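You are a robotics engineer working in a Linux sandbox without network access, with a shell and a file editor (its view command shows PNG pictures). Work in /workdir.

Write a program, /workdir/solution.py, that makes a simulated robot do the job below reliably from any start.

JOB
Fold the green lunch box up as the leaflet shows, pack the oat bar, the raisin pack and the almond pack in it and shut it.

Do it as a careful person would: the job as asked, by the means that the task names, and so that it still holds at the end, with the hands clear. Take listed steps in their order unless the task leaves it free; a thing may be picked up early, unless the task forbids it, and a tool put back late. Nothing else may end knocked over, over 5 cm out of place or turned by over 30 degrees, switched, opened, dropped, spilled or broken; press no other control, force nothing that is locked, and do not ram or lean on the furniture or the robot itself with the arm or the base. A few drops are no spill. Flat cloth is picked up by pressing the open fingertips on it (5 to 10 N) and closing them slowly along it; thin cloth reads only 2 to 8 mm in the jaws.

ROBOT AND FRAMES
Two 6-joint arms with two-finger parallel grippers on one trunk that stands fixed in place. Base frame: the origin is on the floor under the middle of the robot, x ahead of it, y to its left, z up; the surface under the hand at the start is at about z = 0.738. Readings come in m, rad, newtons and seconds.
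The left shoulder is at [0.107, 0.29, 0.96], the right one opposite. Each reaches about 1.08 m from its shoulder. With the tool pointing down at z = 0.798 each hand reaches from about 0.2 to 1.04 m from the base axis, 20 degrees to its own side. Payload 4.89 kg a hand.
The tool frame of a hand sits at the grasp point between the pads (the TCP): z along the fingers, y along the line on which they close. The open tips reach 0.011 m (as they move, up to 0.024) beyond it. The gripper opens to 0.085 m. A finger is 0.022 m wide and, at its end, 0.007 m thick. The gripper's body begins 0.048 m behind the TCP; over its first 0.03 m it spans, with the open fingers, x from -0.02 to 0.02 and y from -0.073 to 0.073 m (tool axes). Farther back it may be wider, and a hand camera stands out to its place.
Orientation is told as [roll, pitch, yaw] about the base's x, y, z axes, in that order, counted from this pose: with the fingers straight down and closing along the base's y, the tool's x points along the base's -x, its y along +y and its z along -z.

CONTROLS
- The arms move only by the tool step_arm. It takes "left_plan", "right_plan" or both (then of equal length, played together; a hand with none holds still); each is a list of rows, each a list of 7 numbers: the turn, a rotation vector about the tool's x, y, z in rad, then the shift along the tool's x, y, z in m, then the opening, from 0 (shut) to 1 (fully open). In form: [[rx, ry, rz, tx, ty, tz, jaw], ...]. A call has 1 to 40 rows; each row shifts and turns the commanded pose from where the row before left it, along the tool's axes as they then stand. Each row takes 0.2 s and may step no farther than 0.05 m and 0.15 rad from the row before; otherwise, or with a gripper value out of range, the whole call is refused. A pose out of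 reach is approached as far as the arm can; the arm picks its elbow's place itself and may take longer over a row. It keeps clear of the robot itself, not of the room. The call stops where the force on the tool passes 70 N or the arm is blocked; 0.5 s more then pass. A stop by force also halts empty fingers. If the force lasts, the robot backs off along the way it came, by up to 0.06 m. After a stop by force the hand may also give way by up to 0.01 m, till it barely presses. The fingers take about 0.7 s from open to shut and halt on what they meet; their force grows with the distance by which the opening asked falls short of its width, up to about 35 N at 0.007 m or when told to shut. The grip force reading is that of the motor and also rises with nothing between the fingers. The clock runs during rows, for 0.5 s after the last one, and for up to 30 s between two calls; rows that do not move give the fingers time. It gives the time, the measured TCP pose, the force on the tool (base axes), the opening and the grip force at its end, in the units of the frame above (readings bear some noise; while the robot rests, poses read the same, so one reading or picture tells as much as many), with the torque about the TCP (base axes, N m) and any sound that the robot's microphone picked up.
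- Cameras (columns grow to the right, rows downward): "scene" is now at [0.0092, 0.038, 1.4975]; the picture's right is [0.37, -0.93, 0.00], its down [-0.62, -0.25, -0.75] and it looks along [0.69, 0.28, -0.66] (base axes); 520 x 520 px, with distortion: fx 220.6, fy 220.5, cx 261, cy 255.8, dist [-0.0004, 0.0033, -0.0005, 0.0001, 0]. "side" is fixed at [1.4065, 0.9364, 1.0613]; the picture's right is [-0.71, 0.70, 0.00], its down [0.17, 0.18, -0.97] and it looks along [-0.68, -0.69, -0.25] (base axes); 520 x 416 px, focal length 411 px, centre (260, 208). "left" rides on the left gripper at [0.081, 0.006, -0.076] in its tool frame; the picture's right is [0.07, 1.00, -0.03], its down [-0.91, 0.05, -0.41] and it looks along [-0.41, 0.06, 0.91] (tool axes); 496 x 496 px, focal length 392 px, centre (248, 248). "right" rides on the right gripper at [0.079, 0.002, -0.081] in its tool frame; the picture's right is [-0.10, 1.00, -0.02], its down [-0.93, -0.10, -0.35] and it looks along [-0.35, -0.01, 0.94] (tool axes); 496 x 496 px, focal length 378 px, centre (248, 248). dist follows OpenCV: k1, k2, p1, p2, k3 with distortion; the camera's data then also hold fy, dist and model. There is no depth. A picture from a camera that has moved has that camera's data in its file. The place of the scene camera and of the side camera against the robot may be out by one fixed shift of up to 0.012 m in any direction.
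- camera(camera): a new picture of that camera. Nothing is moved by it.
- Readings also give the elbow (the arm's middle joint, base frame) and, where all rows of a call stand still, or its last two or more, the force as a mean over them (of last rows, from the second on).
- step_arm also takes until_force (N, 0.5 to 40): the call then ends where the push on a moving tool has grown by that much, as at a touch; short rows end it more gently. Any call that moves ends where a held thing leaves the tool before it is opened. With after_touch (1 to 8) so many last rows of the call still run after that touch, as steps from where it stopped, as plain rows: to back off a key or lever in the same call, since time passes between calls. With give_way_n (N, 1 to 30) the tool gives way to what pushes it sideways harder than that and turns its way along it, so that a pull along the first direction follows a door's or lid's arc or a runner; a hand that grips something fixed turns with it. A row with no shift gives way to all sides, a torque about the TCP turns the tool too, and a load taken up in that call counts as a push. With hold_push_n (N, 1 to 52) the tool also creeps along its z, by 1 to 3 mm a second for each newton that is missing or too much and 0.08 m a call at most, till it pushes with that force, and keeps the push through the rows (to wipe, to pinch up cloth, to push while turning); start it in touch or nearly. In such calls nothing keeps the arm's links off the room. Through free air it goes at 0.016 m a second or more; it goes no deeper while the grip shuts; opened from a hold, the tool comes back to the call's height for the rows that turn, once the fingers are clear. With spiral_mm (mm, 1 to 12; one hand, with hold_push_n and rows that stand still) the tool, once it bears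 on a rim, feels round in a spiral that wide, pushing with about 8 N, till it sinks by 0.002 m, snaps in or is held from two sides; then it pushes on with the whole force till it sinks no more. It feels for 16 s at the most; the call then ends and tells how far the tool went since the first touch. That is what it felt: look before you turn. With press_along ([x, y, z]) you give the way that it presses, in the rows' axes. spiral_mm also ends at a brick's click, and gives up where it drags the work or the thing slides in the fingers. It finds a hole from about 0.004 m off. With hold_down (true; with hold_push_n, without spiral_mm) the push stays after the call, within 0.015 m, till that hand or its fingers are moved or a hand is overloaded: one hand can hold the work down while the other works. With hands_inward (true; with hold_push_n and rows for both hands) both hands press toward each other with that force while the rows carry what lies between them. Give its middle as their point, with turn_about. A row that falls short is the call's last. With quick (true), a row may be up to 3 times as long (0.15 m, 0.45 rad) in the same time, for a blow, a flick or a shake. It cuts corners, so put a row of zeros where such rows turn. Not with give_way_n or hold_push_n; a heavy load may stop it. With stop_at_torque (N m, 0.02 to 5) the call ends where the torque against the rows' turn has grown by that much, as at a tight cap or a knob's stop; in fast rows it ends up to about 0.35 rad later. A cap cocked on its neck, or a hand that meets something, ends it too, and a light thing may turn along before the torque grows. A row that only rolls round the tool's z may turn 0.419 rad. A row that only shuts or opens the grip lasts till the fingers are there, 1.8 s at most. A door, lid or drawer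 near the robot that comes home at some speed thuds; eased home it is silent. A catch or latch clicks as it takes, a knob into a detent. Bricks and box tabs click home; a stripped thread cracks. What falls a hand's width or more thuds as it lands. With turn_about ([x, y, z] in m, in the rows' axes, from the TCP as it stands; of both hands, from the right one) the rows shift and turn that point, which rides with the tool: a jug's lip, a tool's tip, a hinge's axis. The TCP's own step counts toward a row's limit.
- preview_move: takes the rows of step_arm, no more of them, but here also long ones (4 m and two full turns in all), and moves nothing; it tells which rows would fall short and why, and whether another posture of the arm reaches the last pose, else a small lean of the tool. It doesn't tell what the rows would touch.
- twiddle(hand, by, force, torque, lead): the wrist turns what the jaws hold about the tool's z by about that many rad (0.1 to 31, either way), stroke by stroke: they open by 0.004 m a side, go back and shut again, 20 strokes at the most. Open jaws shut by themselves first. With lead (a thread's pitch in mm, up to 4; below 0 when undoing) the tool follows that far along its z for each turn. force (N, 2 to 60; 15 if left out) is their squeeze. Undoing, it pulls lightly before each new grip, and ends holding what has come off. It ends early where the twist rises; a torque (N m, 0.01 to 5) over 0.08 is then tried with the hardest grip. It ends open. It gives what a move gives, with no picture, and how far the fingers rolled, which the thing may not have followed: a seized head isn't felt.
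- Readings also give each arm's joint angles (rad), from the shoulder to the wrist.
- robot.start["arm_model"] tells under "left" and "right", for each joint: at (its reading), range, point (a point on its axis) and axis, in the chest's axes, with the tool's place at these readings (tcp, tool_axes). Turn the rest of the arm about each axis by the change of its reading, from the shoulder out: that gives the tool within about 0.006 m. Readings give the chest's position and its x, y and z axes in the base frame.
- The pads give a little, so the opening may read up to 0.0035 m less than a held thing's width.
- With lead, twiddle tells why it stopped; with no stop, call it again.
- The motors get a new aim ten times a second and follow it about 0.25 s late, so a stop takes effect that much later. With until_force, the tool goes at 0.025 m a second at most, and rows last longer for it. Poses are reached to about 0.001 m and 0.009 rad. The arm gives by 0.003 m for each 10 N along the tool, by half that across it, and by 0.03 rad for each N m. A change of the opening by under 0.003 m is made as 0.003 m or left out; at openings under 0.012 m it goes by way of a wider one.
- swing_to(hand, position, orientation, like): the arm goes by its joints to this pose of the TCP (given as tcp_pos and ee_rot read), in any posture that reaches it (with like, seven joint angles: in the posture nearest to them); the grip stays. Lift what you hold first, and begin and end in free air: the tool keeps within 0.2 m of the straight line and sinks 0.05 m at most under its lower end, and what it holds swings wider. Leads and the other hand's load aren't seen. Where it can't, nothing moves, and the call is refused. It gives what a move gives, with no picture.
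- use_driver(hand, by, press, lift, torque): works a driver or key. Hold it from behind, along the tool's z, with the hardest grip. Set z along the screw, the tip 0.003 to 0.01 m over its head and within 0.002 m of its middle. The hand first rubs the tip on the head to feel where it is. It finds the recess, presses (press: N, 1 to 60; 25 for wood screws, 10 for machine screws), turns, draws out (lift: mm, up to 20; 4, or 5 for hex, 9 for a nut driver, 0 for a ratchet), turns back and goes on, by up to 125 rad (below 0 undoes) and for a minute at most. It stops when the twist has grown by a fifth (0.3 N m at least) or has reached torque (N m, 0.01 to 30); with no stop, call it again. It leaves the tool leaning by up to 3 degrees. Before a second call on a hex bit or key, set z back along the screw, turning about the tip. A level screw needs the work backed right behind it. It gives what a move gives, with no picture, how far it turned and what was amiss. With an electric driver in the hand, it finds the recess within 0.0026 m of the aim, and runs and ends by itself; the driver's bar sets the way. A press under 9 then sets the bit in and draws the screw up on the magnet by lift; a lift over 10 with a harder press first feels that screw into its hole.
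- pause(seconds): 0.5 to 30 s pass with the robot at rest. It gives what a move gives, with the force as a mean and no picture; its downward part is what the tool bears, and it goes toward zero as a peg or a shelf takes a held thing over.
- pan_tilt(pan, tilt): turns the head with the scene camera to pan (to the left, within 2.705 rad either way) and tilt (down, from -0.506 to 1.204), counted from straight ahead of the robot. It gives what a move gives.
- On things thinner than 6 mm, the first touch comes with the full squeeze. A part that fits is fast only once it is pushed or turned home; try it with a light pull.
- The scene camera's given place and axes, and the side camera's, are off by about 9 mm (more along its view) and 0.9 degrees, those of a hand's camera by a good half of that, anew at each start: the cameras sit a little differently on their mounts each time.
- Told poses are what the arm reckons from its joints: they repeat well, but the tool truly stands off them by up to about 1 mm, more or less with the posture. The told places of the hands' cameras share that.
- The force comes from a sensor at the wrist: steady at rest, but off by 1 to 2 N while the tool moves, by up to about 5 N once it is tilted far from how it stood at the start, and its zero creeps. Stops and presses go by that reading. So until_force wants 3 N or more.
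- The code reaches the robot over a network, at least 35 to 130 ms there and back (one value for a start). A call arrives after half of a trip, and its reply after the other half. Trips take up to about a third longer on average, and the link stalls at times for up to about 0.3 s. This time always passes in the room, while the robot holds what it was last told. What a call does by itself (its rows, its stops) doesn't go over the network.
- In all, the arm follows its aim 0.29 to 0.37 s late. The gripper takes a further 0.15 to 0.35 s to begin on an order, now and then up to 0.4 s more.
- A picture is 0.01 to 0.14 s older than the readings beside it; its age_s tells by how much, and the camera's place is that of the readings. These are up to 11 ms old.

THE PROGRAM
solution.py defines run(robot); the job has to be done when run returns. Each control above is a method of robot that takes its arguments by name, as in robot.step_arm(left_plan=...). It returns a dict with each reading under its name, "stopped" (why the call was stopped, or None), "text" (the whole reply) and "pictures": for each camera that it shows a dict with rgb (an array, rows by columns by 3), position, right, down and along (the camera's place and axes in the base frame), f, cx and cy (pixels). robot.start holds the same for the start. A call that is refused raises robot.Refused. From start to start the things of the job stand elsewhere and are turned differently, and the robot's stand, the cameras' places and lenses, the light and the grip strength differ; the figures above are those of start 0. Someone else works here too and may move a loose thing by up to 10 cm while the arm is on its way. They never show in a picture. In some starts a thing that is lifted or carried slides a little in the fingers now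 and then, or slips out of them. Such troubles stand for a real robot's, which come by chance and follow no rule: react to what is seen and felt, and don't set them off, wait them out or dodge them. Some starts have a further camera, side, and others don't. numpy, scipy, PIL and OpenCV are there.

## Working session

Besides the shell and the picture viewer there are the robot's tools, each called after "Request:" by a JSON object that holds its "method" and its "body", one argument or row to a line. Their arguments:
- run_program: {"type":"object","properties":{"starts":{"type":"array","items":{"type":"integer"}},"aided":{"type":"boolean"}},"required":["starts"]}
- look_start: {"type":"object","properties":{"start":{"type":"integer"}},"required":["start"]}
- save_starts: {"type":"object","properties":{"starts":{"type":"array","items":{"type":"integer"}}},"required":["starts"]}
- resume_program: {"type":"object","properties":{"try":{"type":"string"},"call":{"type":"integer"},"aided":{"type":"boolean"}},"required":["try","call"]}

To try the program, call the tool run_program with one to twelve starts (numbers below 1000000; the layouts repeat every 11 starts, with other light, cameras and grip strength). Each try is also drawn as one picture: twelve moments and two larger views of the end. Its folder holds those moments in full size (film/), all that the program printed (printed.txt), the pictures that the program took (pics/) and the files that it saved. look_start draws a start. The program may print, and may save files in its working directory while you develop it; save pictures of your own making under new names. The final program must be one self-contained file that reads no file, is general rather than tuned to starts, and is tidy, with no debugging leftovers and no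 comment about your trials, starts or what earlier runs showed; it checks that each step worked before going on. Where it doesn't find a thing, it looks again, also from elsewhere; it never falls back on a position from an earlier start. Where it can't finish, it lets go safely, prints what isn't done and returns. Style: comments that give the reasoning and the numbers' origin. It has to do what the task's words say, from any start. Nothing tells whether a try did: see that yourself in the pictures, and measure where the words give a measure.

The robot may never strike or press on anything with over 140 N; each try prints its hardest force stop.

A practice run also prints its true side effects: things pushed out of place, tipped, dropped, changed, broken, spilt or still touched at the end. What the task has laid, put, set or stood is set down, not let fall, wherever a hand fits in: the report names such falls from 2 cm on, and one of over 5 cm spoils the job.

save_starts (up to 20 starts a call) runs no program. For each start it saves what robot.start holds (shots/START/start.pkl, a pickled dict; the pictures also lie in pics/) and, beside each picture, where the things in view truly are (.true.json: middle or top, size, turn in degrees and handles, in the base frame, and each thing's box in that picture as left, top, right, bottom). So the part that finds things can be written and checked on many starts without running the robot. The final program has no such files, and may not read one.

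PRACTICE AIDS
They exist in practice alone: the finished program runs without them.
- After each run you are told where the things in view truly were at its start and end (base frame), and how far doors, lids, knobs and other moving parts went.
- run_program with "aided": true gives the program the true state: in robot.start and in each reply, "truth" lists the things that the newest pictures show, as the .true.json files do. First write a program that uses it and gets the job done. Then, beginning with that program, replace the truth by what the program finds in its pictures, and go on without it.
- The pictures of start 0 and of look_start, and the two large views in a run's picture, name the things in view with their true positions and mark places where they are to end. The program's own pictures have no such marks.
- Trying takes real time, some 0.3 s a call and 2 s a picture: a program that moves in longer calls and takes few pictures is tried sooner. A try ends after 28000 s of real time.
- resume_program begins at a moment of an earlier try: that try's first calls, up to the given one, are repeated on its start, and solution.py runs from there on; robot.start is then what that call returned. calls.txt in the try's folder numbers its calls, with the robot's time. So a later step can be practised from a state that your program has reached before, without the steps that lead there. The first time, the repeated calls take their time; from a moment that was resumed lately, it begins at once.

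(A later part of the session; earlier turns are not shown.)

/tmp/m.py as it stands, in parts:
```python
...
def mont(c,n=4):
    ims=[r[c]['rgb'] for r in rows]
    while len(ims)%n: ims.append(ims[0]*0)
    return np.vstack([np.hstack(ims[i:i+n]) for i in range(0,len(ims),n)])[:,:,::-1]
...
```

View /tmp/scene.png

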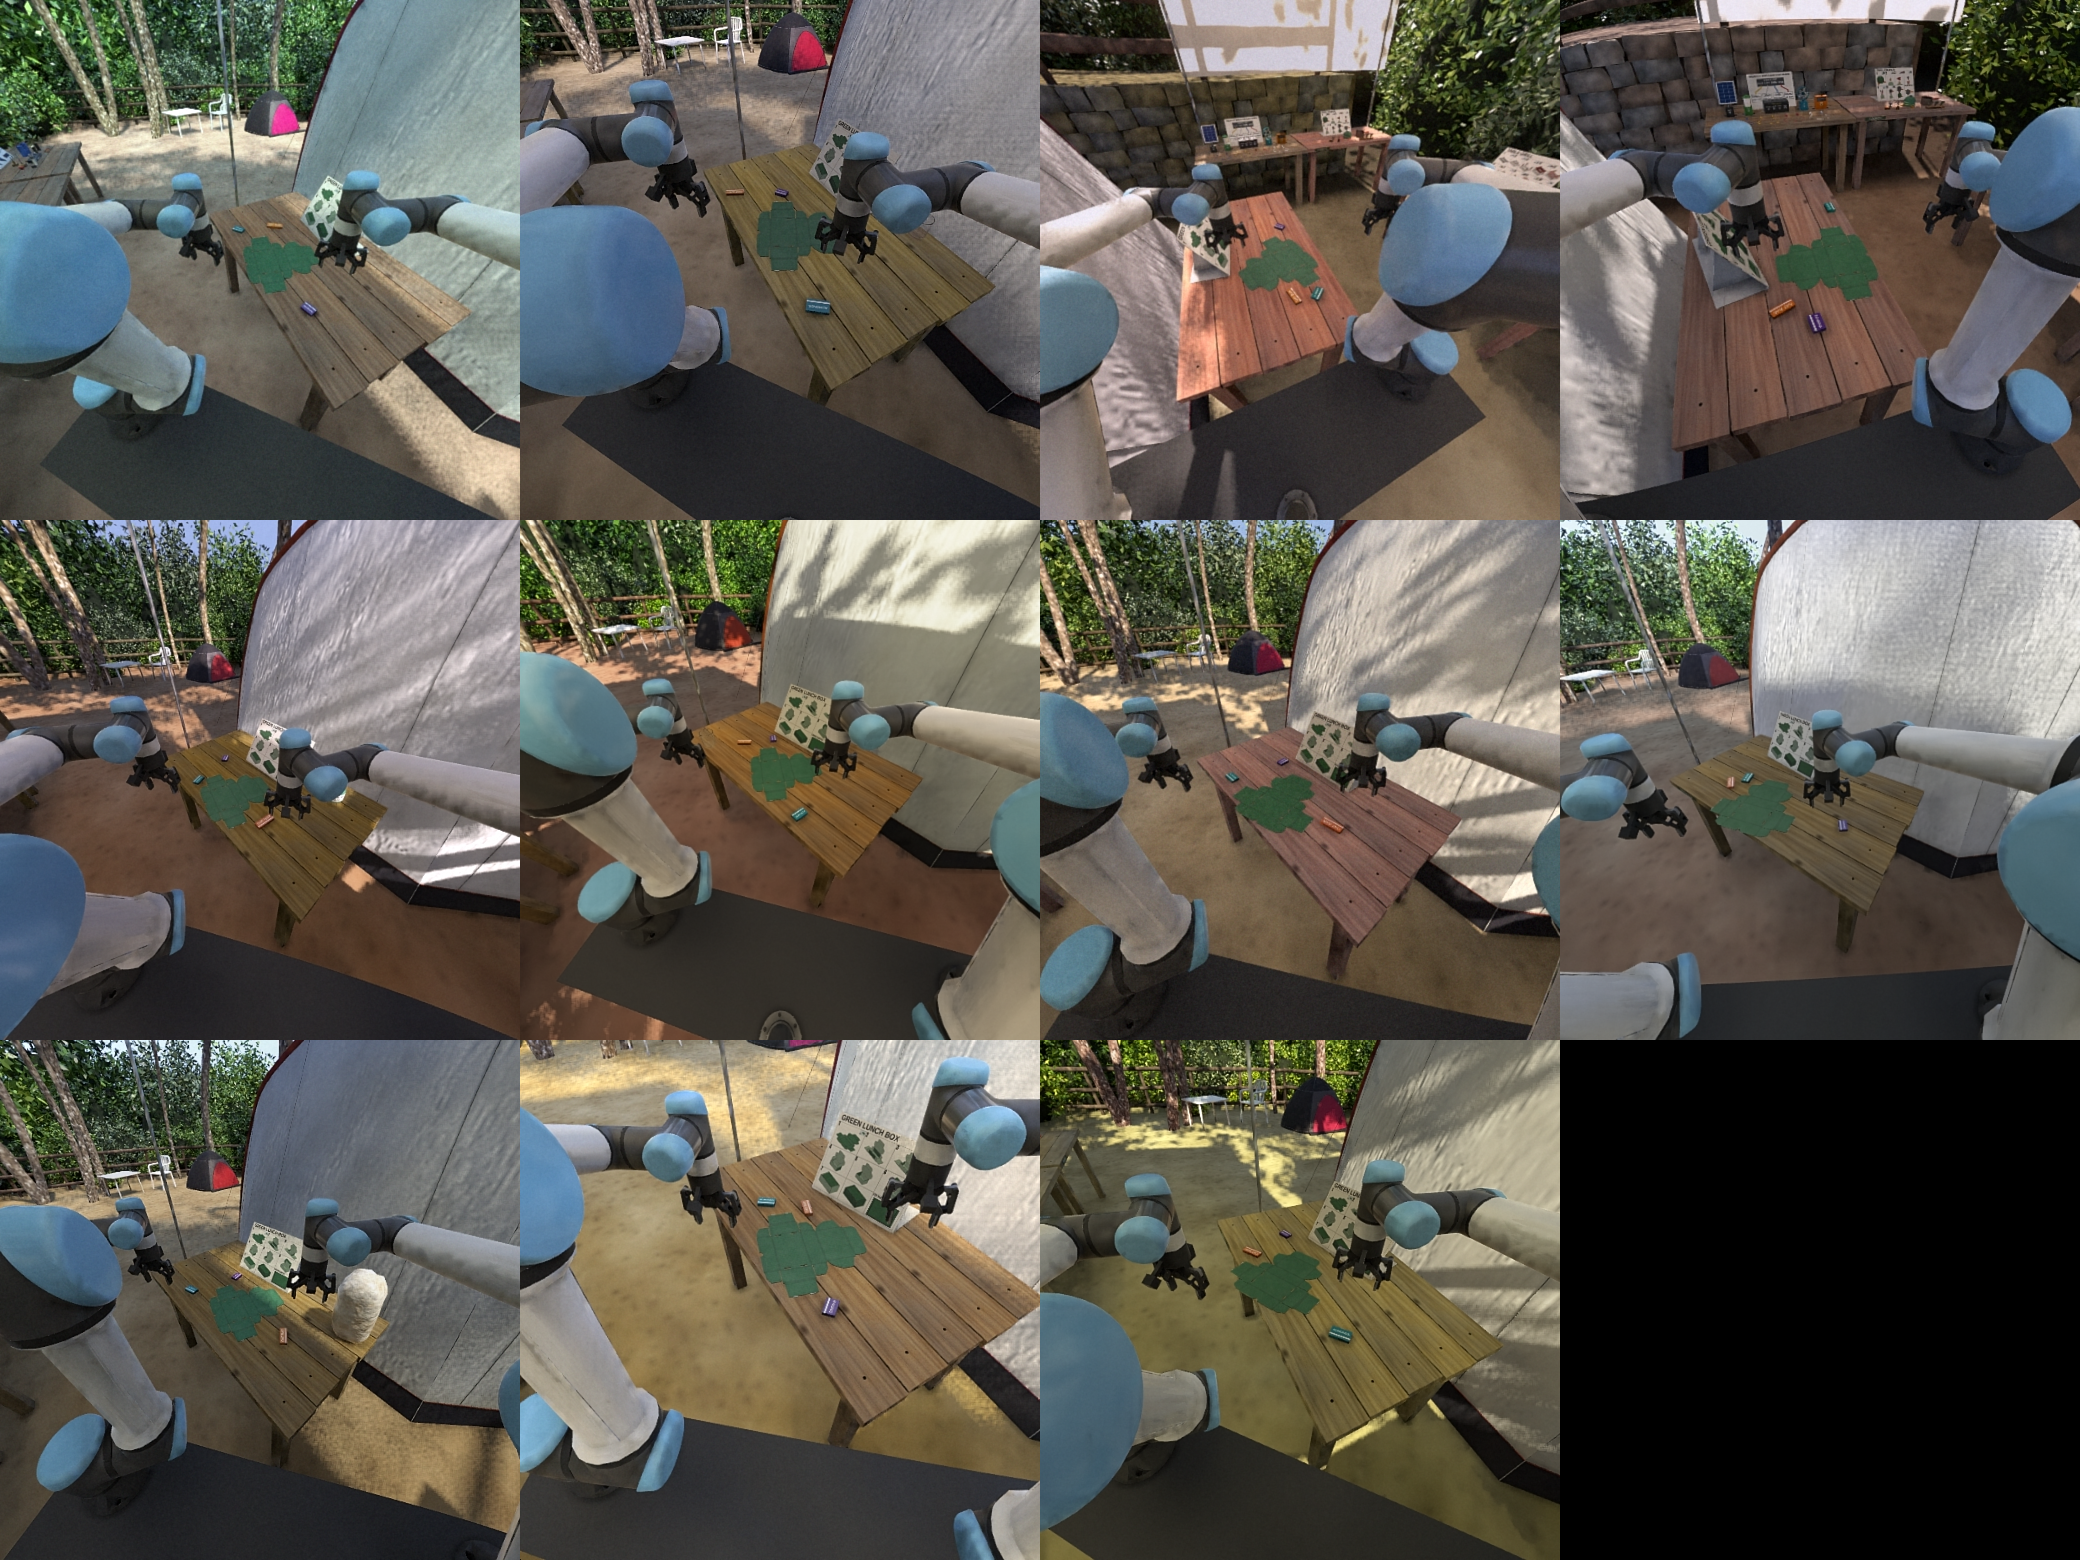

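View /tmp/side.png

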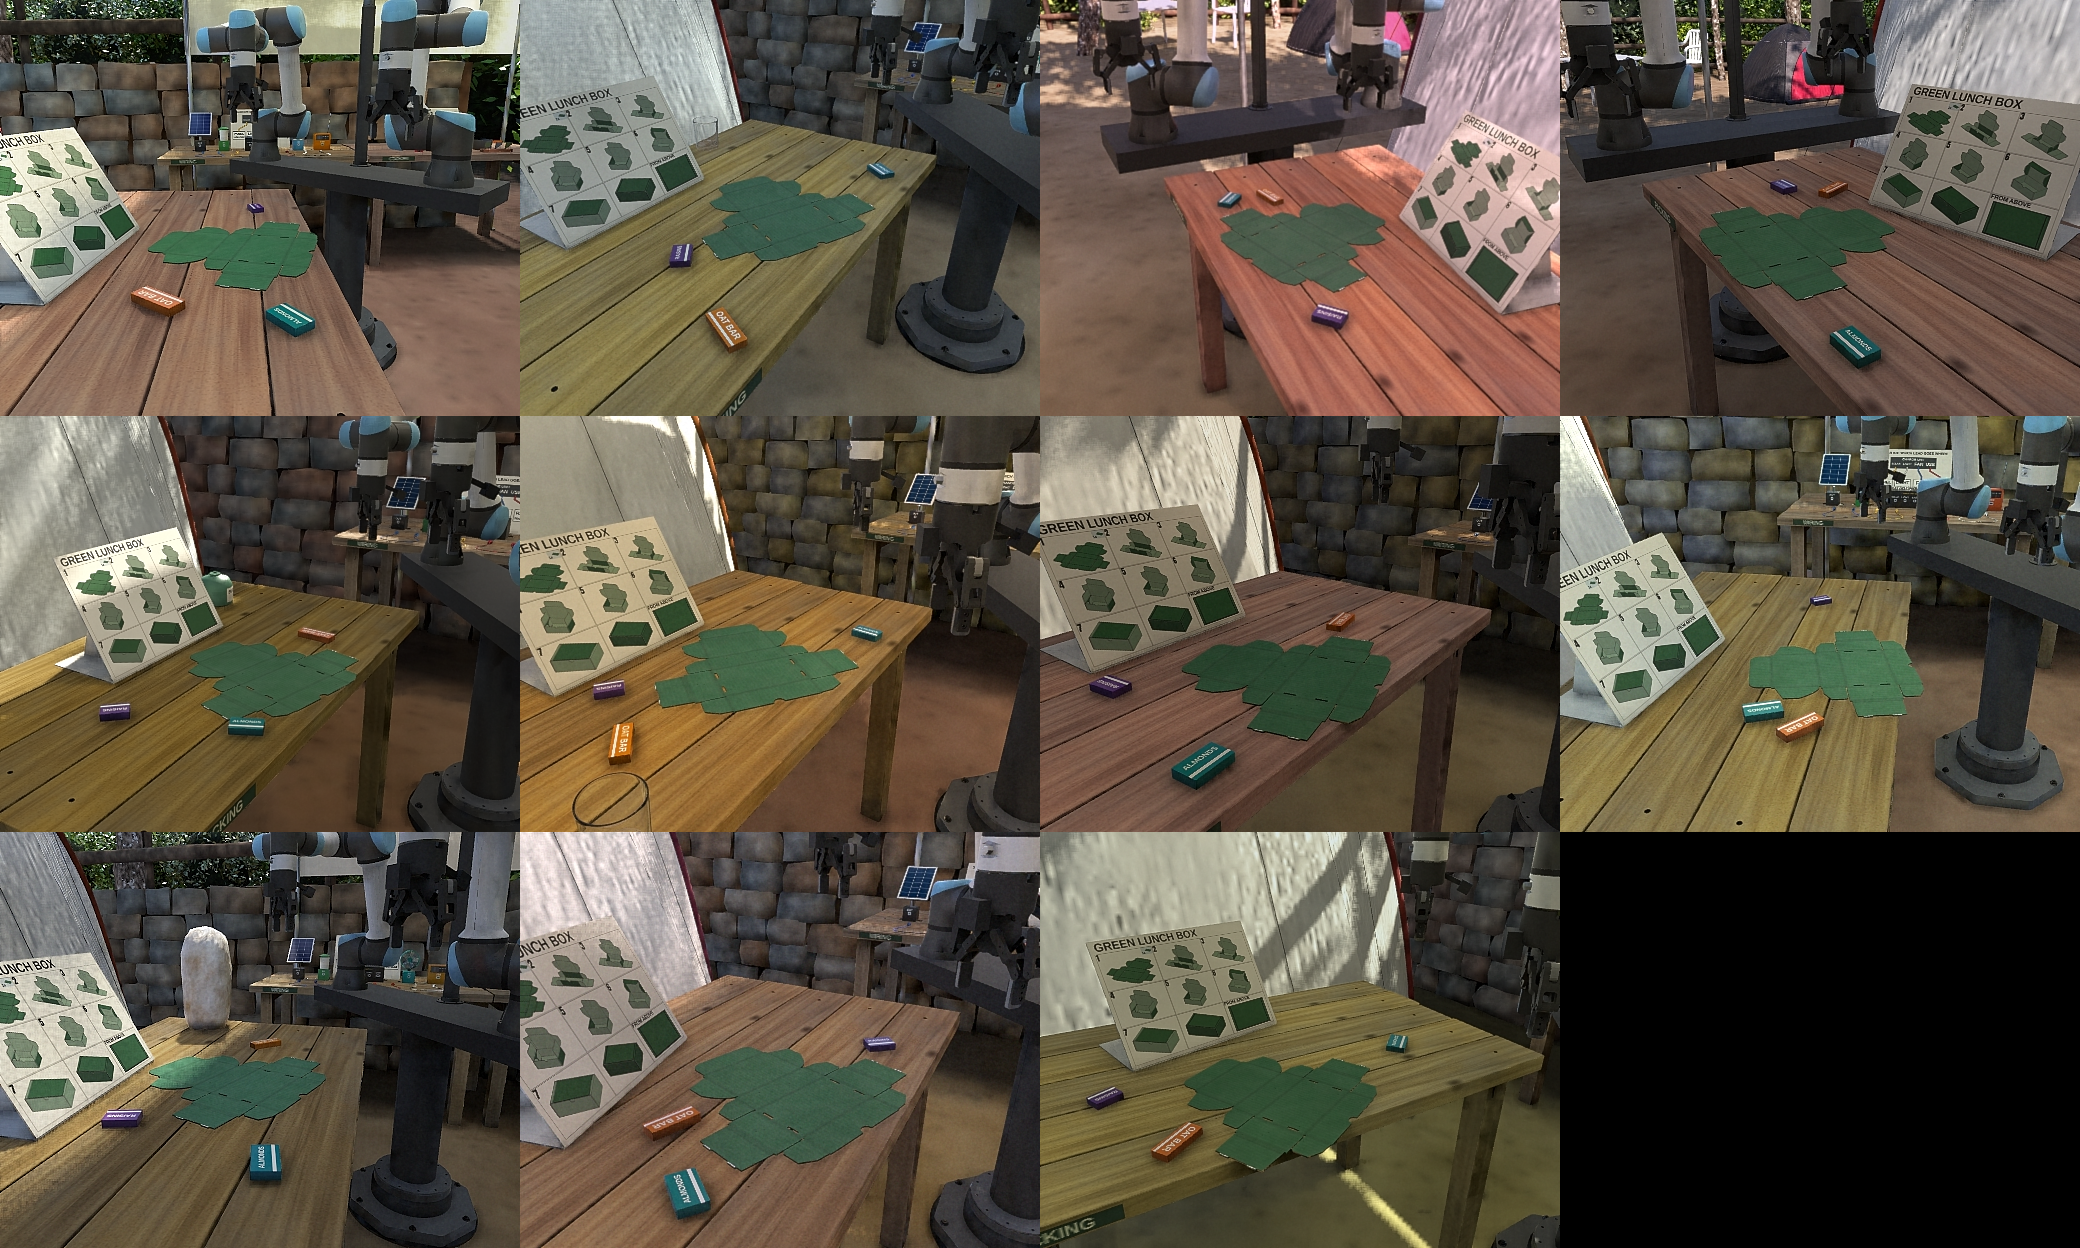

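```bash
mkdir -p /workdir/dev; cd /workdir; cat > solution.py <<'E'
import numpy as np, json, cv2
from scipy.spatial.transform import Rotation as Rot
R0=np.diag([-1.,1,-1])
def Rof(e): return Rot.from_euler('xyz',e).as_matrix()@R0
def eul(R): return Rot.from_matrix(R@R0.T).as_euler('xyz')
def run(robot):
    s=robot.start
    print([m for m in dir(robot) if not m.startswith('_')])
    T={}
    def note(r):
        t=r.get('truth')
        if isinstance(t,dict): t=t['things']
        for x in t or []: T[x['name']]=x
    note(s)
    def campose(h,pos,target,up):
        p=s['pictures'][h]; R=Rof(s[h+'_ee_rot'])
        C=R.T@np.array([p['right'],p['down'],p['along']]).T; c=R.T@(p['position']-np.array(s[h+'_tcp_pos']))
        a=np.array(target)-pos; a/=np.linalg.norm(a); r=np.cross(a,up); r/=np.linalg.norm(r); d=np.cross(a,r)
        Rt=Rot.from_matrix(np.array([r,d,a]).T@C.T).as_matrix()
        return np.array(pos)-Rt@c,Rt
    def look(h,pos,target,up):
        p,R=campose(h,np.array(pos),target,np.array(up,float))
        try:
            r=robot.swing_to(hand=h,position=list(p),orientation=list(eul(R)))
            print(r['text'])
        except robot.Refused as e: print('refused',e)
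        r=robot.camera(camera=h); note(r); print(r.keys())
    n=np.array([np.sin(.227),-np.cos(.227),0.5]); n/=np.linalg.norm(n)
    L=np.array([0.868,0.11,0.868]); u=np.array([np.cos(.227),np.sin(.227),0])
    look('right',[0.66,-0.26,1.25],[0.72,-0.26,0.737],[-1,0,0])
    look('right',[0.55,-0.33,1.0],[0.6,-0.33,0.737],[-1,0,0])
    look('right',[0.66,-0.18,1.0],[0.72,-0.15,0.737],[-1,0,0])
    look('right',[0.8,-0.33,1.0],[0.87,-0.33,0.737],[-1,0,0])
    look('right',L+0.38*n,L,[0,0,-1])
    for dx in(-.1,.1):
      for dz in (-.04,.06):
        o=u*dx+np.array([0,.5*dz,dz])
        look('right',L+o+0.2*n,L+o,[0,0,1])
    for t in T.values(): print(t)
E
```

```text
(no output)
```

Request:
{"method": "run_program", "body": {
  "starts": [3],
  "aided": true
}}

```text
start 3: the program ran to its end; ended at 8 s after 18 calls; force stops 0; side effects: none; picture: runs/002_start3/film.png
truly, at the start (base frame, m): green lunch box middle [0.76, -0.322, 0.737], turned -3.0 degrees; oat bar middle [0.578, -0.046, 0.744], turned 111.0 degrees; green lunch box inside top [0.761, -0.318, 0.739], turned -3.0 degrees; raisin pack middle [0.494, -0.141, 0.744], turned -176.0 degrees; almond pack middle [1.115, -0.377, 0.744], turned 0.0 degrees; green lunch box left front ear middle [0.646, -0.397, 0.737], turned to 0.0 degrees (shut 90.0, open 0.0); green lunch box left lid wing middle [0.669, -0.155, 0.737], turned to 0.0 degrees (shut 90.0, open 0.0); green lunch box left inner wall middle [0.581, -0.313, 0.737], turned to -0.0 degrees (shut 90.0, open 0.0); green lunch box left wall top middle [0.611, -0.315, 0.737], turned to -0.0 degrees (shut 90.0, open 0.0); green lunch box front wall middle [0.757, -0.403, 0.737], turned to -0.0 degrees (shut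 90.0, open 0.0); green lunch box left outer wall middle [0.642, -0.316, 0.737], turned to 0.0 degrees (shut 90.0, open 0.0); green lunch box tuck flap middle [0.772, -0.084, 0.737], turned to 0.0 degrees (shut 90.0, open 0.0); green lunch box left back ear middle [0.653, -0.236, 0.737], turned to 0.0 degrees (shut 90.0, open 0.0); green lunch box lid middle [0.768, -0.16, 0.737], turned to 0.0 degrees (shut 90.0, open 0.0); leaflet middle [0.868, 0.122, 0.868], turned 13.0 degrees; green lunch box right front ear middle [0.868, -0.407, 0.737], turned to 0.0 degrees (shut 90.0, open 0.0)
truly, at the end (base frame, m): green lunch box middle [0.76, -0.322, 0.737], turned -3.0 degrees; oat bar middle [0.578, -0.046, 0.744], turned 111.0 degrees; green lunch box inside top [0.761, -0.318, 0.739], turned -3.0 degrees; raisin pack middle [0.494, -0.141, 0.744], turned -176.0 degrees; almond pack middle [1.115, -0.377, 0.744], turned 0.0 degrees; green lunch box right outer wall middle [0.879, -0.327, 0.737], turned to 0.0 degrees (shut 90.0, open 0.0); green lunch box right wall top middle [0.91, -0.329, 0.737], turned to -0.0 degrees (shut 90.0, open 0.0); green lunch box right back ear middle [0.875, -0.247, 0.737], turned to -0.0 degrees (shut 90.0, open 0.0); green lunch box right inner wall middle [0.94, -0.33, 0.737], turned to -0.0 degrees (shut 90.0, open 0.0); green lunch box right front ear middle [0.868, -0.407, 0.737], turned to 0.0 degrees (shut 90.0, open 0.0); green lunch box back wall middle [0.764, -0.24, 0.737], turned to -0.0 degrees (shut 90.0, open 0.0); green lunch box front wall middle [0.757, -0.403, 0.737], turned to -0.0 degrees (shut 90.0, open 0.0); green lunch box right lid wing middle [0.868, -0.164, 0.737], turned to 0.0 degrees (shut 90.0,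 open 0.0); green lunch box lid middle [0.768, -0.16, 0.737], turned to 0.0 degrees (shut 90.0, open 0.0); green lunch box left outer wall middle [0.642, -0.316, 0.737], turned to 0.0 degrees (shut 90.0, open 0.0); green lunch box left back ear middle [0.653, -0.236, 0.737], turned to 0.0 degrees (shut 90.0, open 0.0)
truly, parts that move: green lunch box left front ear turns from 90 (shut) to 0 (open) degrees: 0 at the start, 0 to 0 on the way, 0 at the end; green lunch box left lid wing turns from 90 (shut) to 0 (open) degrees: 0 at the start, 0 to 0 on the way, 0 at the end; green lunch box left inner wall turns from 90 (shut) to 0 (open) degrees: -0 at the start, -0 to -0 on the way, -0 at the end; green lunch box left wall top turns from 90 (shut) to 0 (open) degrees: -0 at the start, -0 to -0 on the way, -0 at the end; green lunch box front wall turns from 90 (shut) to 0 (open) degrees: -0 at the start, -0 to -0 on the way, -0 at the end; green lunch box left outer wall turns from 90 (shut) to 0 (open) degrees: 0 at the start, 0 to 0 on the way, 0 at the end; green lunch box tuck flap turns from 90 (shut) to 0 (open) degrees: 0 at the start, 0 to 0 on the way, 0 at the end; green lunch box left back ear turns from 90 (shut) to 0 (open) degrees: 0 at the start, 0 to 0 on the way, 0 at the end
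-0.0, 'shut_open': [90.0, 0.0]}
{'name': 'green lunch box left outer wall', 'centre': [0.642, -0.316, 0.737], 'moves': 'turns', 'axis': [0.05, 1.0, 0.0], 'pivot': [0.67, -0.317, 0.737], 'now': 0.0, 'shut_open': [90.0, 0.0]}
{'name': 'green lunch box tuck flap', 'centre': [0.772, -0.084, 0.737], 'handles': [[0.773, -0.068, 0.737]], 'moves': 'turns', 'axis': [1.0, -0.05, 0.0], 'pivot': [0.771, -0.108, 0.737], 'now': 0.0, 'shut_open': [90.0, 0.0]}
{'name': 'green lunch box left back ear', 'centre': [0.653, -0.236, 0.737], 'handles': [[0.635, -0.239, 0.737]], 'moves': 'turns', 'axis': [0.05, 1.0, 0.0], 'pivot': [0.677, -0.235, 0.737], 'now': 0.0, 'shut_open': [90.0, 0.0]}
{'name': 'green lunch box lid', 'centre': [0.768, -0.16, 0.737], 'moves': 'turns', 'axis': [1.0, -0.05, 0.0], 'pivot': [0.766, -0.213, 0.737], 'now': 0.0, 'shut_open': [90.0, 0.0]}
{'name': 'leaflet', 'centre': [0.868, 0.122, 0.868], 'size': [0.42, 0.193, 0.265], 'yaw': 13.0, 'tilt': 0, 'foot_top_z': [0.735, 1.001]}
{'name': 'green lunch box right front ear', 'centre': [0.868, -0.407, 0.737], 'handles': [[0.886, -0.404, 0.737]], 'moves': 'turns', 'axis': [-0.05, -1.0, 0.0], 'pivot': [0.844, -0.408, 0.737], 'now': 0.0, 'shut_open': [90.0, 0.0]}
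{'name': 'green lunch box back wall', 'centre': [0.764, -0.24, 0.737], 'moves': 'turns', 'axis': [1.0, -0.05, 0.0], 'pivot': [0.763, -0.268, 0.737], 'now': -0.0, 'shut_open': [90.0, 0.0]}
{'name': 'green lunch box right outer wall', 'centre': [0.879, -0.327, 0.737], 'moves': 'turns', 'axis': [-0.05, -1.0, 0.0], 'pivot': [0.851, -0.326, 0.737], 'now': 0.0, 'shut_open': [90.0, 0.0]}
{'name': 'green lunch box right lid wing', 'centre': [0.868, -0.164, 0.737], 'handles': [[0.886, -0.154, 0.737]], 'moves': 'turns', 'axis': [-0.05, -1.0, 0.0], 'pivot': [0.847, -0.166, 0.737], 'now': 0.0, 'shut_open': [90.0, 0.0]}
{'name': 'green lunch box right back ear', 'centre': [0.875, -0.247, 0.737], 'handles': [[0.893, -0.252, 0.737]], 'moves': 'turns', 'axis': [-0.05, -1.0, 0.0], 'pivot': [0.852, -0.244, 0.737], 'now': -0.0, 'shut_open': [90.0, 0.0]}
{'name': 'green lunch box right wall top', 'centre': [0.91, -0.329, 0.737], 'moves': 'turns', 'axis': [-0.05, -1.0, 0.0], 'pivot': [0.906, -0.329, 0.737], 'now': -0.0, 'shut_open': [90.0, 0.0]}
{'name': 'green lunch box right inner wall', 'centre': [0.94, -0.33, 0.737], 'handles': [[0.959, -0.331, 0.737]], 'moves': 'turns', 'axis': [-0.05, -1.0, 0.0], 'pivot': [0.913, -0.329, 0.737], 'now': -0.0, 'shut_open': [90.0, 0.0]}
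```

```bash
cd /workdir; ls runs runs/002_start3 runs/002_start3/pics; cat runs/002_start3/calls.txt | cut -c1-200; grep -n -i "refused\|dict_keys" runs/002_start3/printed.txt | cut -c1-500 | uniq -f1; head -22 runs/002_start3/printed.txt
```

```text
runs:
002_start3

runs/002_start3:
calls.txt
film
film.png
pics
printed.txt
solution.py

runs/002_start3/pics:
000_left.json
000_left.png
000_right.json
000_right.png
000_scene.json
000_scene.png
000_side.json
000_side.png
002_right.json
002_right.png
004_right.json
004_right.png
007_right.json
007_right.png
009_right.json
009_right.png
011_right.json
011_right.png
013_right.json
013_right.png
015_right.json
015_right.png
017_right.json
017_right.png
019_right.json
019_right.png
1 2.4 s swing_to
2 2.4 s camera
3 4.5 s swing_to
4 4.6 s camera
5 5.9 s swing_to
6 6.0 s camera
7 7.5 s swing_to
8 7.5 s camera
9 7.6 s camera
10 7.7 s camera
11 7.8 s camera
12 7.9 s camera
13 8.0 s camera
1:['Refused', 'start']
22:dict_keys(['stopped', 'text', 'taken', 'truth', 'pictures'])
86:refused it found no way there; nothing moved
87:dict_keys(['stopped', 'text', 'taken', 'truth', 'pictures'])
88:refused it found no way there; nothing moved
89:dict_keys(['stopped', 'text', 'taken', 'truth', 'pictures'])
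90:refused it found no way there; nothing moved
91:dict_keys(['stopped', 'text', 'taken', 'truth', 'pictures'])
92:refused it found no way there; nothing moved
93:dict_keys(['stopped', 'text', 'taken', 'truth', 'pictures'])
94:refused it found no way there; nothing moved
95:dict_keys(['stopped', 'text', 'taken', 'truth', 'pictures'])
['Refused', 'start']
time: 2.4
left_tcp_pos: [0.5612, -0.0036, 1.0316]
left_ee_rot: [-0.002, 0.0, 0.0]
left_force: [0.0, 0.4, 0.3]
left_moment: [-0.05, 0.0, 0.0]
left_gripper_width: 0.0852
left_grasp_force: 0.1
left_joint angles: [0.496, 0.382, 0.0, 1.395, 1.778, 1.569, 0.496]
left_elbow: [0.196, 0.3389, 1.354]
right_tcp_pos: [0.705, -0.2476, 1.1446]
right_ee_rot: [0.058, 0.4, 0.077]
right_force: [0.0, -0.9, -0.1]
right_moment: [0.13, 0.0, -0.06]
right_gripper_width: 0.0852
right_grasp_force: 0.0
right_joint angles: [0.042, 0.731, 0.0, 0.501, 0.833, 1.525, -0.031]
right_elbow: [0.3441, -0.4011, 1.276]
chest position: [0.0, 0.0001, 0.96]
chest axes: [[1.0, 0.0002, 0.0], [-0.0002, 1.0, 0.0], [0.0, 0.0, 1.0]]
head pan, tilt: [-0.278, 0.784]
dict_keys(['stopped', 'text', 'taken', 'truth', 'pictures'])
```

```bash
cd /workdir; cat > dev/mont.py <<'E'
import sys,cv2,numpy as np
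# usage: mont.py out ncols scale files...
out,n,sc=sys.argv[1],int(sys.argv[2]),float(sys.argv[3])
ims=[cv2.imread(f) for f in sys.argv[4:]]
H=max(i.shape[0] for i in ims);W=max(i.shape[1] for i in ims)
o=[]
for i,f in zip(ims,sys.argv[4:]):
    i=cv2.copyMakeBorder(i,0,H-i.shape[0],0,W-i.shape[1],0)
    i=cv2.resize(i,None,fx=sc,fy=sc,interpolation=cv2.INTER_CUBIC if sc>1 else cv2.INTER_AREA)
    cv2.putText(i,f.split('/')[-1][:-4],(3,14),0,.5,(0,255,255),1); o.append(i)
while len(o)%n:o.append(o[0]*0)
cv2.imwrite(out,np.vstack([np.hstack(o[i:i+n]) for i in range(0,len(o),n)]))
E
cd runs/002_start3/pics; python3 /workdir/dev/mont.py /tmp/a.png 2 1.4 002_right.png 004_right.png 007_right.png 009_right.png
```

```text
(no output)
```

View /tmp/a.png

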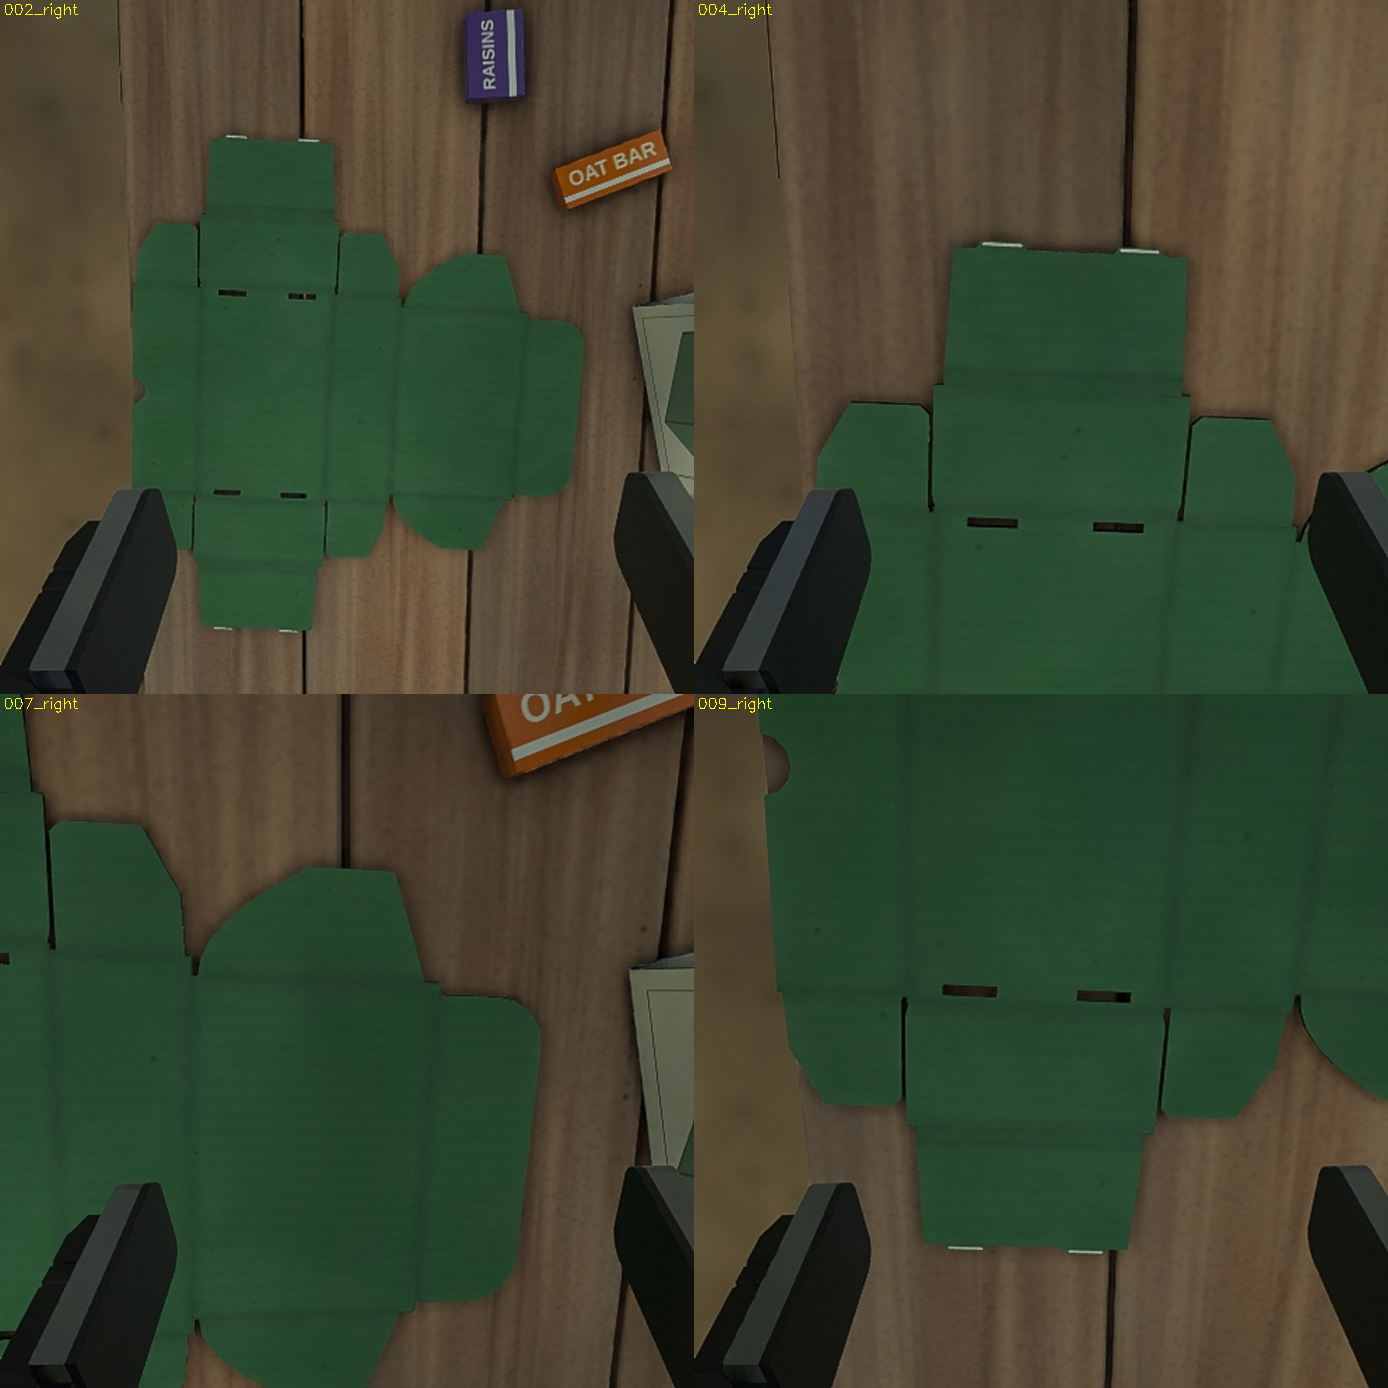

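```bash
cd /workdir; python3 - <<'E'
s=open('solution.py').read()
i=s.index("    look('right',[0.66,-0.26,1.25]")
s=s[:i]+'''    look('left',L+0.40*n+[0,0,.1],L,[0,0,-1])
    look('left',L+0.36*n,L,[0,0,-1])
    look('left',L+0.36*n,L,-u)
    for dx in(-.1,.1):
      for dz in (-.04,.06):
        o=u*dx+np.array([0,.5*dz,dz])
        look('left',L+o+0.2*n,L+o,-u)
'''
s=s.replace("print(r['text'])","pass").replace("; print(r.keys())","")
open('solution.py','w').write(s)
E
```

```text
(no output)
```

Request:
{"method": "run_program", "body": {
  "starts": [3],
  "aided": true
}}

```text
start 3: the program ran to its end; ended at 1 s after 14 calls; force stops 0; side effects: none; picture: runs/003_start3/film.png
truly, at the start (base frame, m): green lunch box middle [0.76, -0.322, 0.737], turned -3.0 degrees; oat bar middle [0.578, -0.046, 0.744], turned 111.0 degrees; green lunch box inside top [0.761, -0.318, 0.739], turned -3.0 degrees; raisin pack middle [0.494, -0.141, 0.744], turned -176.0 degrees; almond pack middle [1.115, -0.377, 0.744], turned 0.0 degrees; green lunch box left front ear middle [0.646, -0.397, 0.737], turned to 0.0 degrees (shut 90.0, open 0.0); green lunch box left lid wing middle [0.669, -0.155, 0.737], turned to 0.0 degrees (shut 90.0, open 0.0); green lunch box left inner wall middle [0.581, -0.313, 0.737], turned to -0.0 degrees (shut 90.0, open 0.0); green lunch box left wall top middle [0.611, -0.315, 0.737], turned to -0.0 degrees (shut 90.0, open 0.0); green lunch box front wall middle [0.757, -0.403, 0.737], turned to -0.0 degrees (shut 90.0, open 0.0); green lunch box left outer wall middle [0.642, -0.316, 0.737], turned to 0.0 degrees (shut 90.0, open 0.0); green lunch box tuck flap middle [0.772, -0.084, 0.737], turned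 to 0.0 degrees (shut 90.0, open 0.0); green lunch box left back ear middle [0.653, -0.236, 0.737], turned to 0.0 degrees (shut 90.0, open 0.0); green lunch box lid middle [0.768, -0.16, 0.737], turned to 0.0 degrees (shut 90.0, open 0.0); leaflet middle [0.868, 0.122, 0.868], turned 13.0 degrees; green lunch box right front ear middle [0.868, -0.407, 0.737], turned to 0.0 degrees (shut 90.0, open 0.0)
truly, at the end (base frame, m): green lunch box middle [0.76, -0.322, 0.737], turned -3.0 degrees; oat bar middle [0.578, -0.046, 0.744], turned 111.0 degrees; green lunch box inside top [0.761, -0.318, 0.739], turned -3.0 degrees; raisin pack middle [0.494, -0.141, 0.744], turned -176.0 degrees; almond pack middle [1.115, -0.377, 0.744], turned 0.0 degrees; green lunch box left front ear middle [0.646, -0.397, 0.737], turned to 0.0 degrees (shut 90.0, open 0.0); green lunch box left lid wing middle [0.669, -0.155, 0.737], turned to 0.0 degrees (shut 90.0, open 0.0); green lunch box left inner wall middle [0.581, -0.313, 0.737], turned to -0.0 degrees (shut 90.0, open 0.0); green lunch box left wall top middle [0.611, -0.315, 0.737], turned to -0.0 degrees (shut 90.0, open 0.0); green lunch box front wall middle [0.757, -0.403, 0.737], turned to -0.0 degrees (shut 90.0, open 0.0); green lunch box left outer wall middle [0.642, -0.316, 0.737], turned to 0.0 degrees (shut 90.0, open 0.0); green lunch box tuck flap middle [0.772, -0.084, 0.737], turned to 0.0 degrees (shut 90.0, open 0.0); green lunch box left back ear middle [0.653, -0.236, 0.737], turned to 0.0 degrees (shut 90.0, open 0.0); green lunch box lid middle [0.768, -0.16, 0.737], turned to 0.0 degrees (shut 90.0, open 0.0); leaflet middle [0.868, 0.122, 0.868], turned 13.0 degrees; green lunch box right front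 ear middle [0.868, -0.407, 0.737], turned to 0.0 degrees (shut 90.0, open 0.0)
truly, parts that move: green lunch box left front ear turns from 90 (shut) to 0 (open) degrees: 0 at the start, 0 to 0 on the way, 0 at the end; green lunch box left lid wing turns from 90 (shut) to 0 (open) degrees: 0 at the start, 0 to 0 on the way, 0 at the end; green lunch box left inner wall turns from 90 (shut) to 0 (open) degrees: -0 at the start, -0 to -0 on the way, -0 at the end; green lunch box left wall top turns from 90 (shut) to 0 (open) degrees: -0 at the start, -0 to -0 on the way, -0 at the end; green lunch box front wall turns from 90 (shut) to 0 (open) degrees: -0 at the start, -0 to -0 on the way, -0 at the end; green lunch box left outer wall turns from 90 (shut) to 0 (open) degrees: 0 at the start, 0 to 0 on the way, 0 at the end; green lunch box tuck flap turns from 90 (shut) to 0 (open) degrees: 0 at the start, 0 to 0 on the way, 0 at the end; green lunch box left back ear turns from 90 (shut) to 0 (open) degrees: 0 at the start, 0 to 0 on the way, 0 at the end
['Refused', 'start']
refused it found no way there; nothing moved
refused it found no way there; nothing moved
refused it found no way there; nothing moved
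refused it found no way there; nothing moved
refused it found no way there; nothing moved
refused it found no way there; nothing moved
refused it found no way there; nothing moved
```

```bash
cd /workdir; cat > dev/kin.py <<'E'
import numpy as np, pickle
from scipy.spatial.transform import Rotation as Rot
R0=np.diag([-1.,1,-1])
def Rof(e): return Rot.from_euler('xyz',e).as_matrix()@R0
def eul(R): return Rot.from_matrix(R@R0.T).as_euler('xyz')
def rot(a,t):
    a=np.asarray(a,float); a=a/np.linalg.norm(a); K=np.array([[0,-a[2],a[1]],[a[2],0,-a[0]],[-a[1],a[0],0]])
    return np.eye(3)+np.sin(t)*K+(1-np.cos(t))*K@K
J=[0,1,3,4,5,6]
class Arm:
    def __init__(s,st,h):
        m=st['arm_model'][h]; c=np.array(st['chest position'])
        s.at=np.array(m['at'])[J]; s.rng=np.array(m['range'])[J]; s.pt=np.array(m['point'])[J]+c; s.ax=np.array(m['axis'])[J]
        s.tcp=np.array(m['tcp'])+c; s.R=np.array(m['tool_axes']).T
    def fk(s,q):
        R=np.eye(3);t=np.zeros(3);P=[];A=[]
        for i in range(6):
            P.append(R@s.pt[i]+t);A.append(R@s.ax[i])
            r=rot(s.ax[i],q[i]-s.at[i]); t=t+R@(s.pt[i]-r@s.pt[i]); R=R@r
        return R@s.tcp+t,R@s.R,np.array(P),np.array(A)
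    def ik(s,p,R,q=None,n=100):
        q=s.at.copy() if q is None else np.array(q,float)
        for _ in range(n):
            p0,R1,P,A=s.fk(q); e=np.r_[p-p0,0.3*Rot.from_matrix(R@R1.T).as_rotvec()]
            if np.linalg.norm(e)<1e-5:break
            Jm=np.vstack([np.cross(A,p0-P).T,0.3*A.T]); d=Jm.T@np.linalg.solve(Jm@Jm.T+1e-4*np.eye(6),e)
            d*=min(1,.3/np.abs(d).max()); q=np.clip(q+d,s.rng[:,0],s.rng[:,1])
        return q,np.linalg.norm(e)
if __name__=='__main__':
    np.set_printoptions(precision=4,suppress=True)
    st=pickle.load(open('/workdir/shots/3/start.pkl','rb'))
    for h in('left','right'):
        a=Arm(st,h)
        for x in a.fk(np.array([0,0,np.pi/2,np.pi/2,np.pi/2,0])): print(x)
E
python3 dev/kin.py
```

```text
[0.552  0.286  1.1429]
[[-1.  0. -0.]
 [-0.  1.  0.]
 [ 0.  0. -1.]]
[[0.06   0.42   0.96  ]
 [0.06   0.282  0.96  ]
 [0.06   0.413  1.385 ]
 [0.452  0.413  1.385 ]
 [0.452  0.2859 1.385 ]
 [0.552  0.286  1.285 ]]
[[ 0.      0.     -1.    ]
 [ 0.      1.      0.    ]
 [ 0.      1.     -0.    ]
 [-0.     -1.      0.    ]
 [ 1.     -0.     -0.0001]
 [ 0.     -0.      1.    ]]
[ 0.552  -0.2859  1.143 ]
[[-1.      0.0001  0.0001]
 [ 0.0001  1.      0.0001]
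 [-0.0001  0.0001 -1.    ]]
[[ 0.06   -0.42    0.96  ]
 [ 0.06   -0.282   0.96  ]
 [ 0.06   -0.413   1.385 ]
 [ 0.452  -0.413   1.385 ]
 [ 0.452  -0.2859  1.385 ]
 [ 0.5521 -0.286   1.285 ]]
[[ 0.      0.      1.    ]
 [ 0.      1.      0.    ]
 [ 0.      1.     -0.    ]
 [-0.     -1.      0.    ]
 [-1.      0.      0.    ]
 [ 0.0001  0.0001 -1.    ]]
```

Request:
{"method": "save_starts", "body": {
  "starts": [11,12,13,14,15,16,17,18,19,20,21,22,23,24,25,26,27,28,29,30]
}}

```text
shots/11: start.pkl, pics/000_scene.true.json, pics/000_right.true.json, pics/000_left.true.json, pics/000_side.true.json
shots/12: start.pkl, pics/000_scene.true.json, pics/000_right.true.json, pics/000_left.true.json, pics/000_side.true.json
shots/13: start.pkl, pics/000_scene.true.json, pics/000_right.true.json, pics/000_left.true.json, pics/000_side.true.json
shots/14: start.pkl, pics/000_scene.true.json, pics/000_right.true.json, pics/000_left.true.json, pics/000_side.true.json
shots/15: start.pkl, pics/000_scene.true.json, pics/000_right.true.json, pics/000_left.true.json, pics/000_side.true.json
shots/16: start.pkl, pics/000_scene.true.json, pics/000_right.true.json, pics/000_left.true.json, pics/000_side.true.json
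shots/17: start.pkl, pics/000_scene.true.json, pics/000_right.true.json, pics/000_left.true.json, pics/000_side.true.json
shots/18: start.pkl, pics/000_scene.true.json, pics/000_right.true.json, pics/000_left.true.json, pics/000_side.true.json
shots/19: start.pkl, pics/000_scene.true.json, pics/000_right.true.json, pics/000_left.true.json, pics/000_side.true.json
shots/20: start.pkl, pics/000_scene.true.json, pics/000_right.true.json, pics/000_left.true.json, pics/000_side.true.json
shots/21: start.pkl, pics/000_scene.true.json, pics/000_right.true.json, pics/000_left.true.json, pics/000_side.true.json
shots/22: start.pkl, pics/000_scene.true.json, pics/000_right.true.json, pics/000_left.true.json, pics/000_side.true.json
shots/23: start.pkl, pics/000_scene.true.json, pics/000_right.true.json, pics/000_left.true.json, pics/000_side.true.json
shots/24: start.pkl, pics/000_scene.true.json, pics/000_right.true.json, pics/000_left.true.json, pics/000_side.true.json
shots/25: start.pkl, pics/000_scene.true.json, pics/000_right.true.json, pics/000_left.true.json, pics/000_side.true.json
shots/26: start.pkl, pics/000_scene.true.json, pics/000_right.true.json, pics/000_left.true.json, pics/000_side.true.json
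shots/27: start.pkl, pics/000_scene.true.json, pics/000_right.true.json, pics/000_left.true.json, pics/000_side.true.json
shots/28: start.pkl, pics/000_scene.true.json, pics/000_right.true.json, pics/000_left.true.json, pics/000_side.true.json
shots/29: start.pkl, pics/000_scene.true.json, pics/000_right.true.json, pics/000_left.true.json, pics/000_side.true.json
shots/30: start.pkl, pics/000_scene.true.json, pics/000_right.true.json, pics/000_left.true.json, pics/000_side.true.json
```

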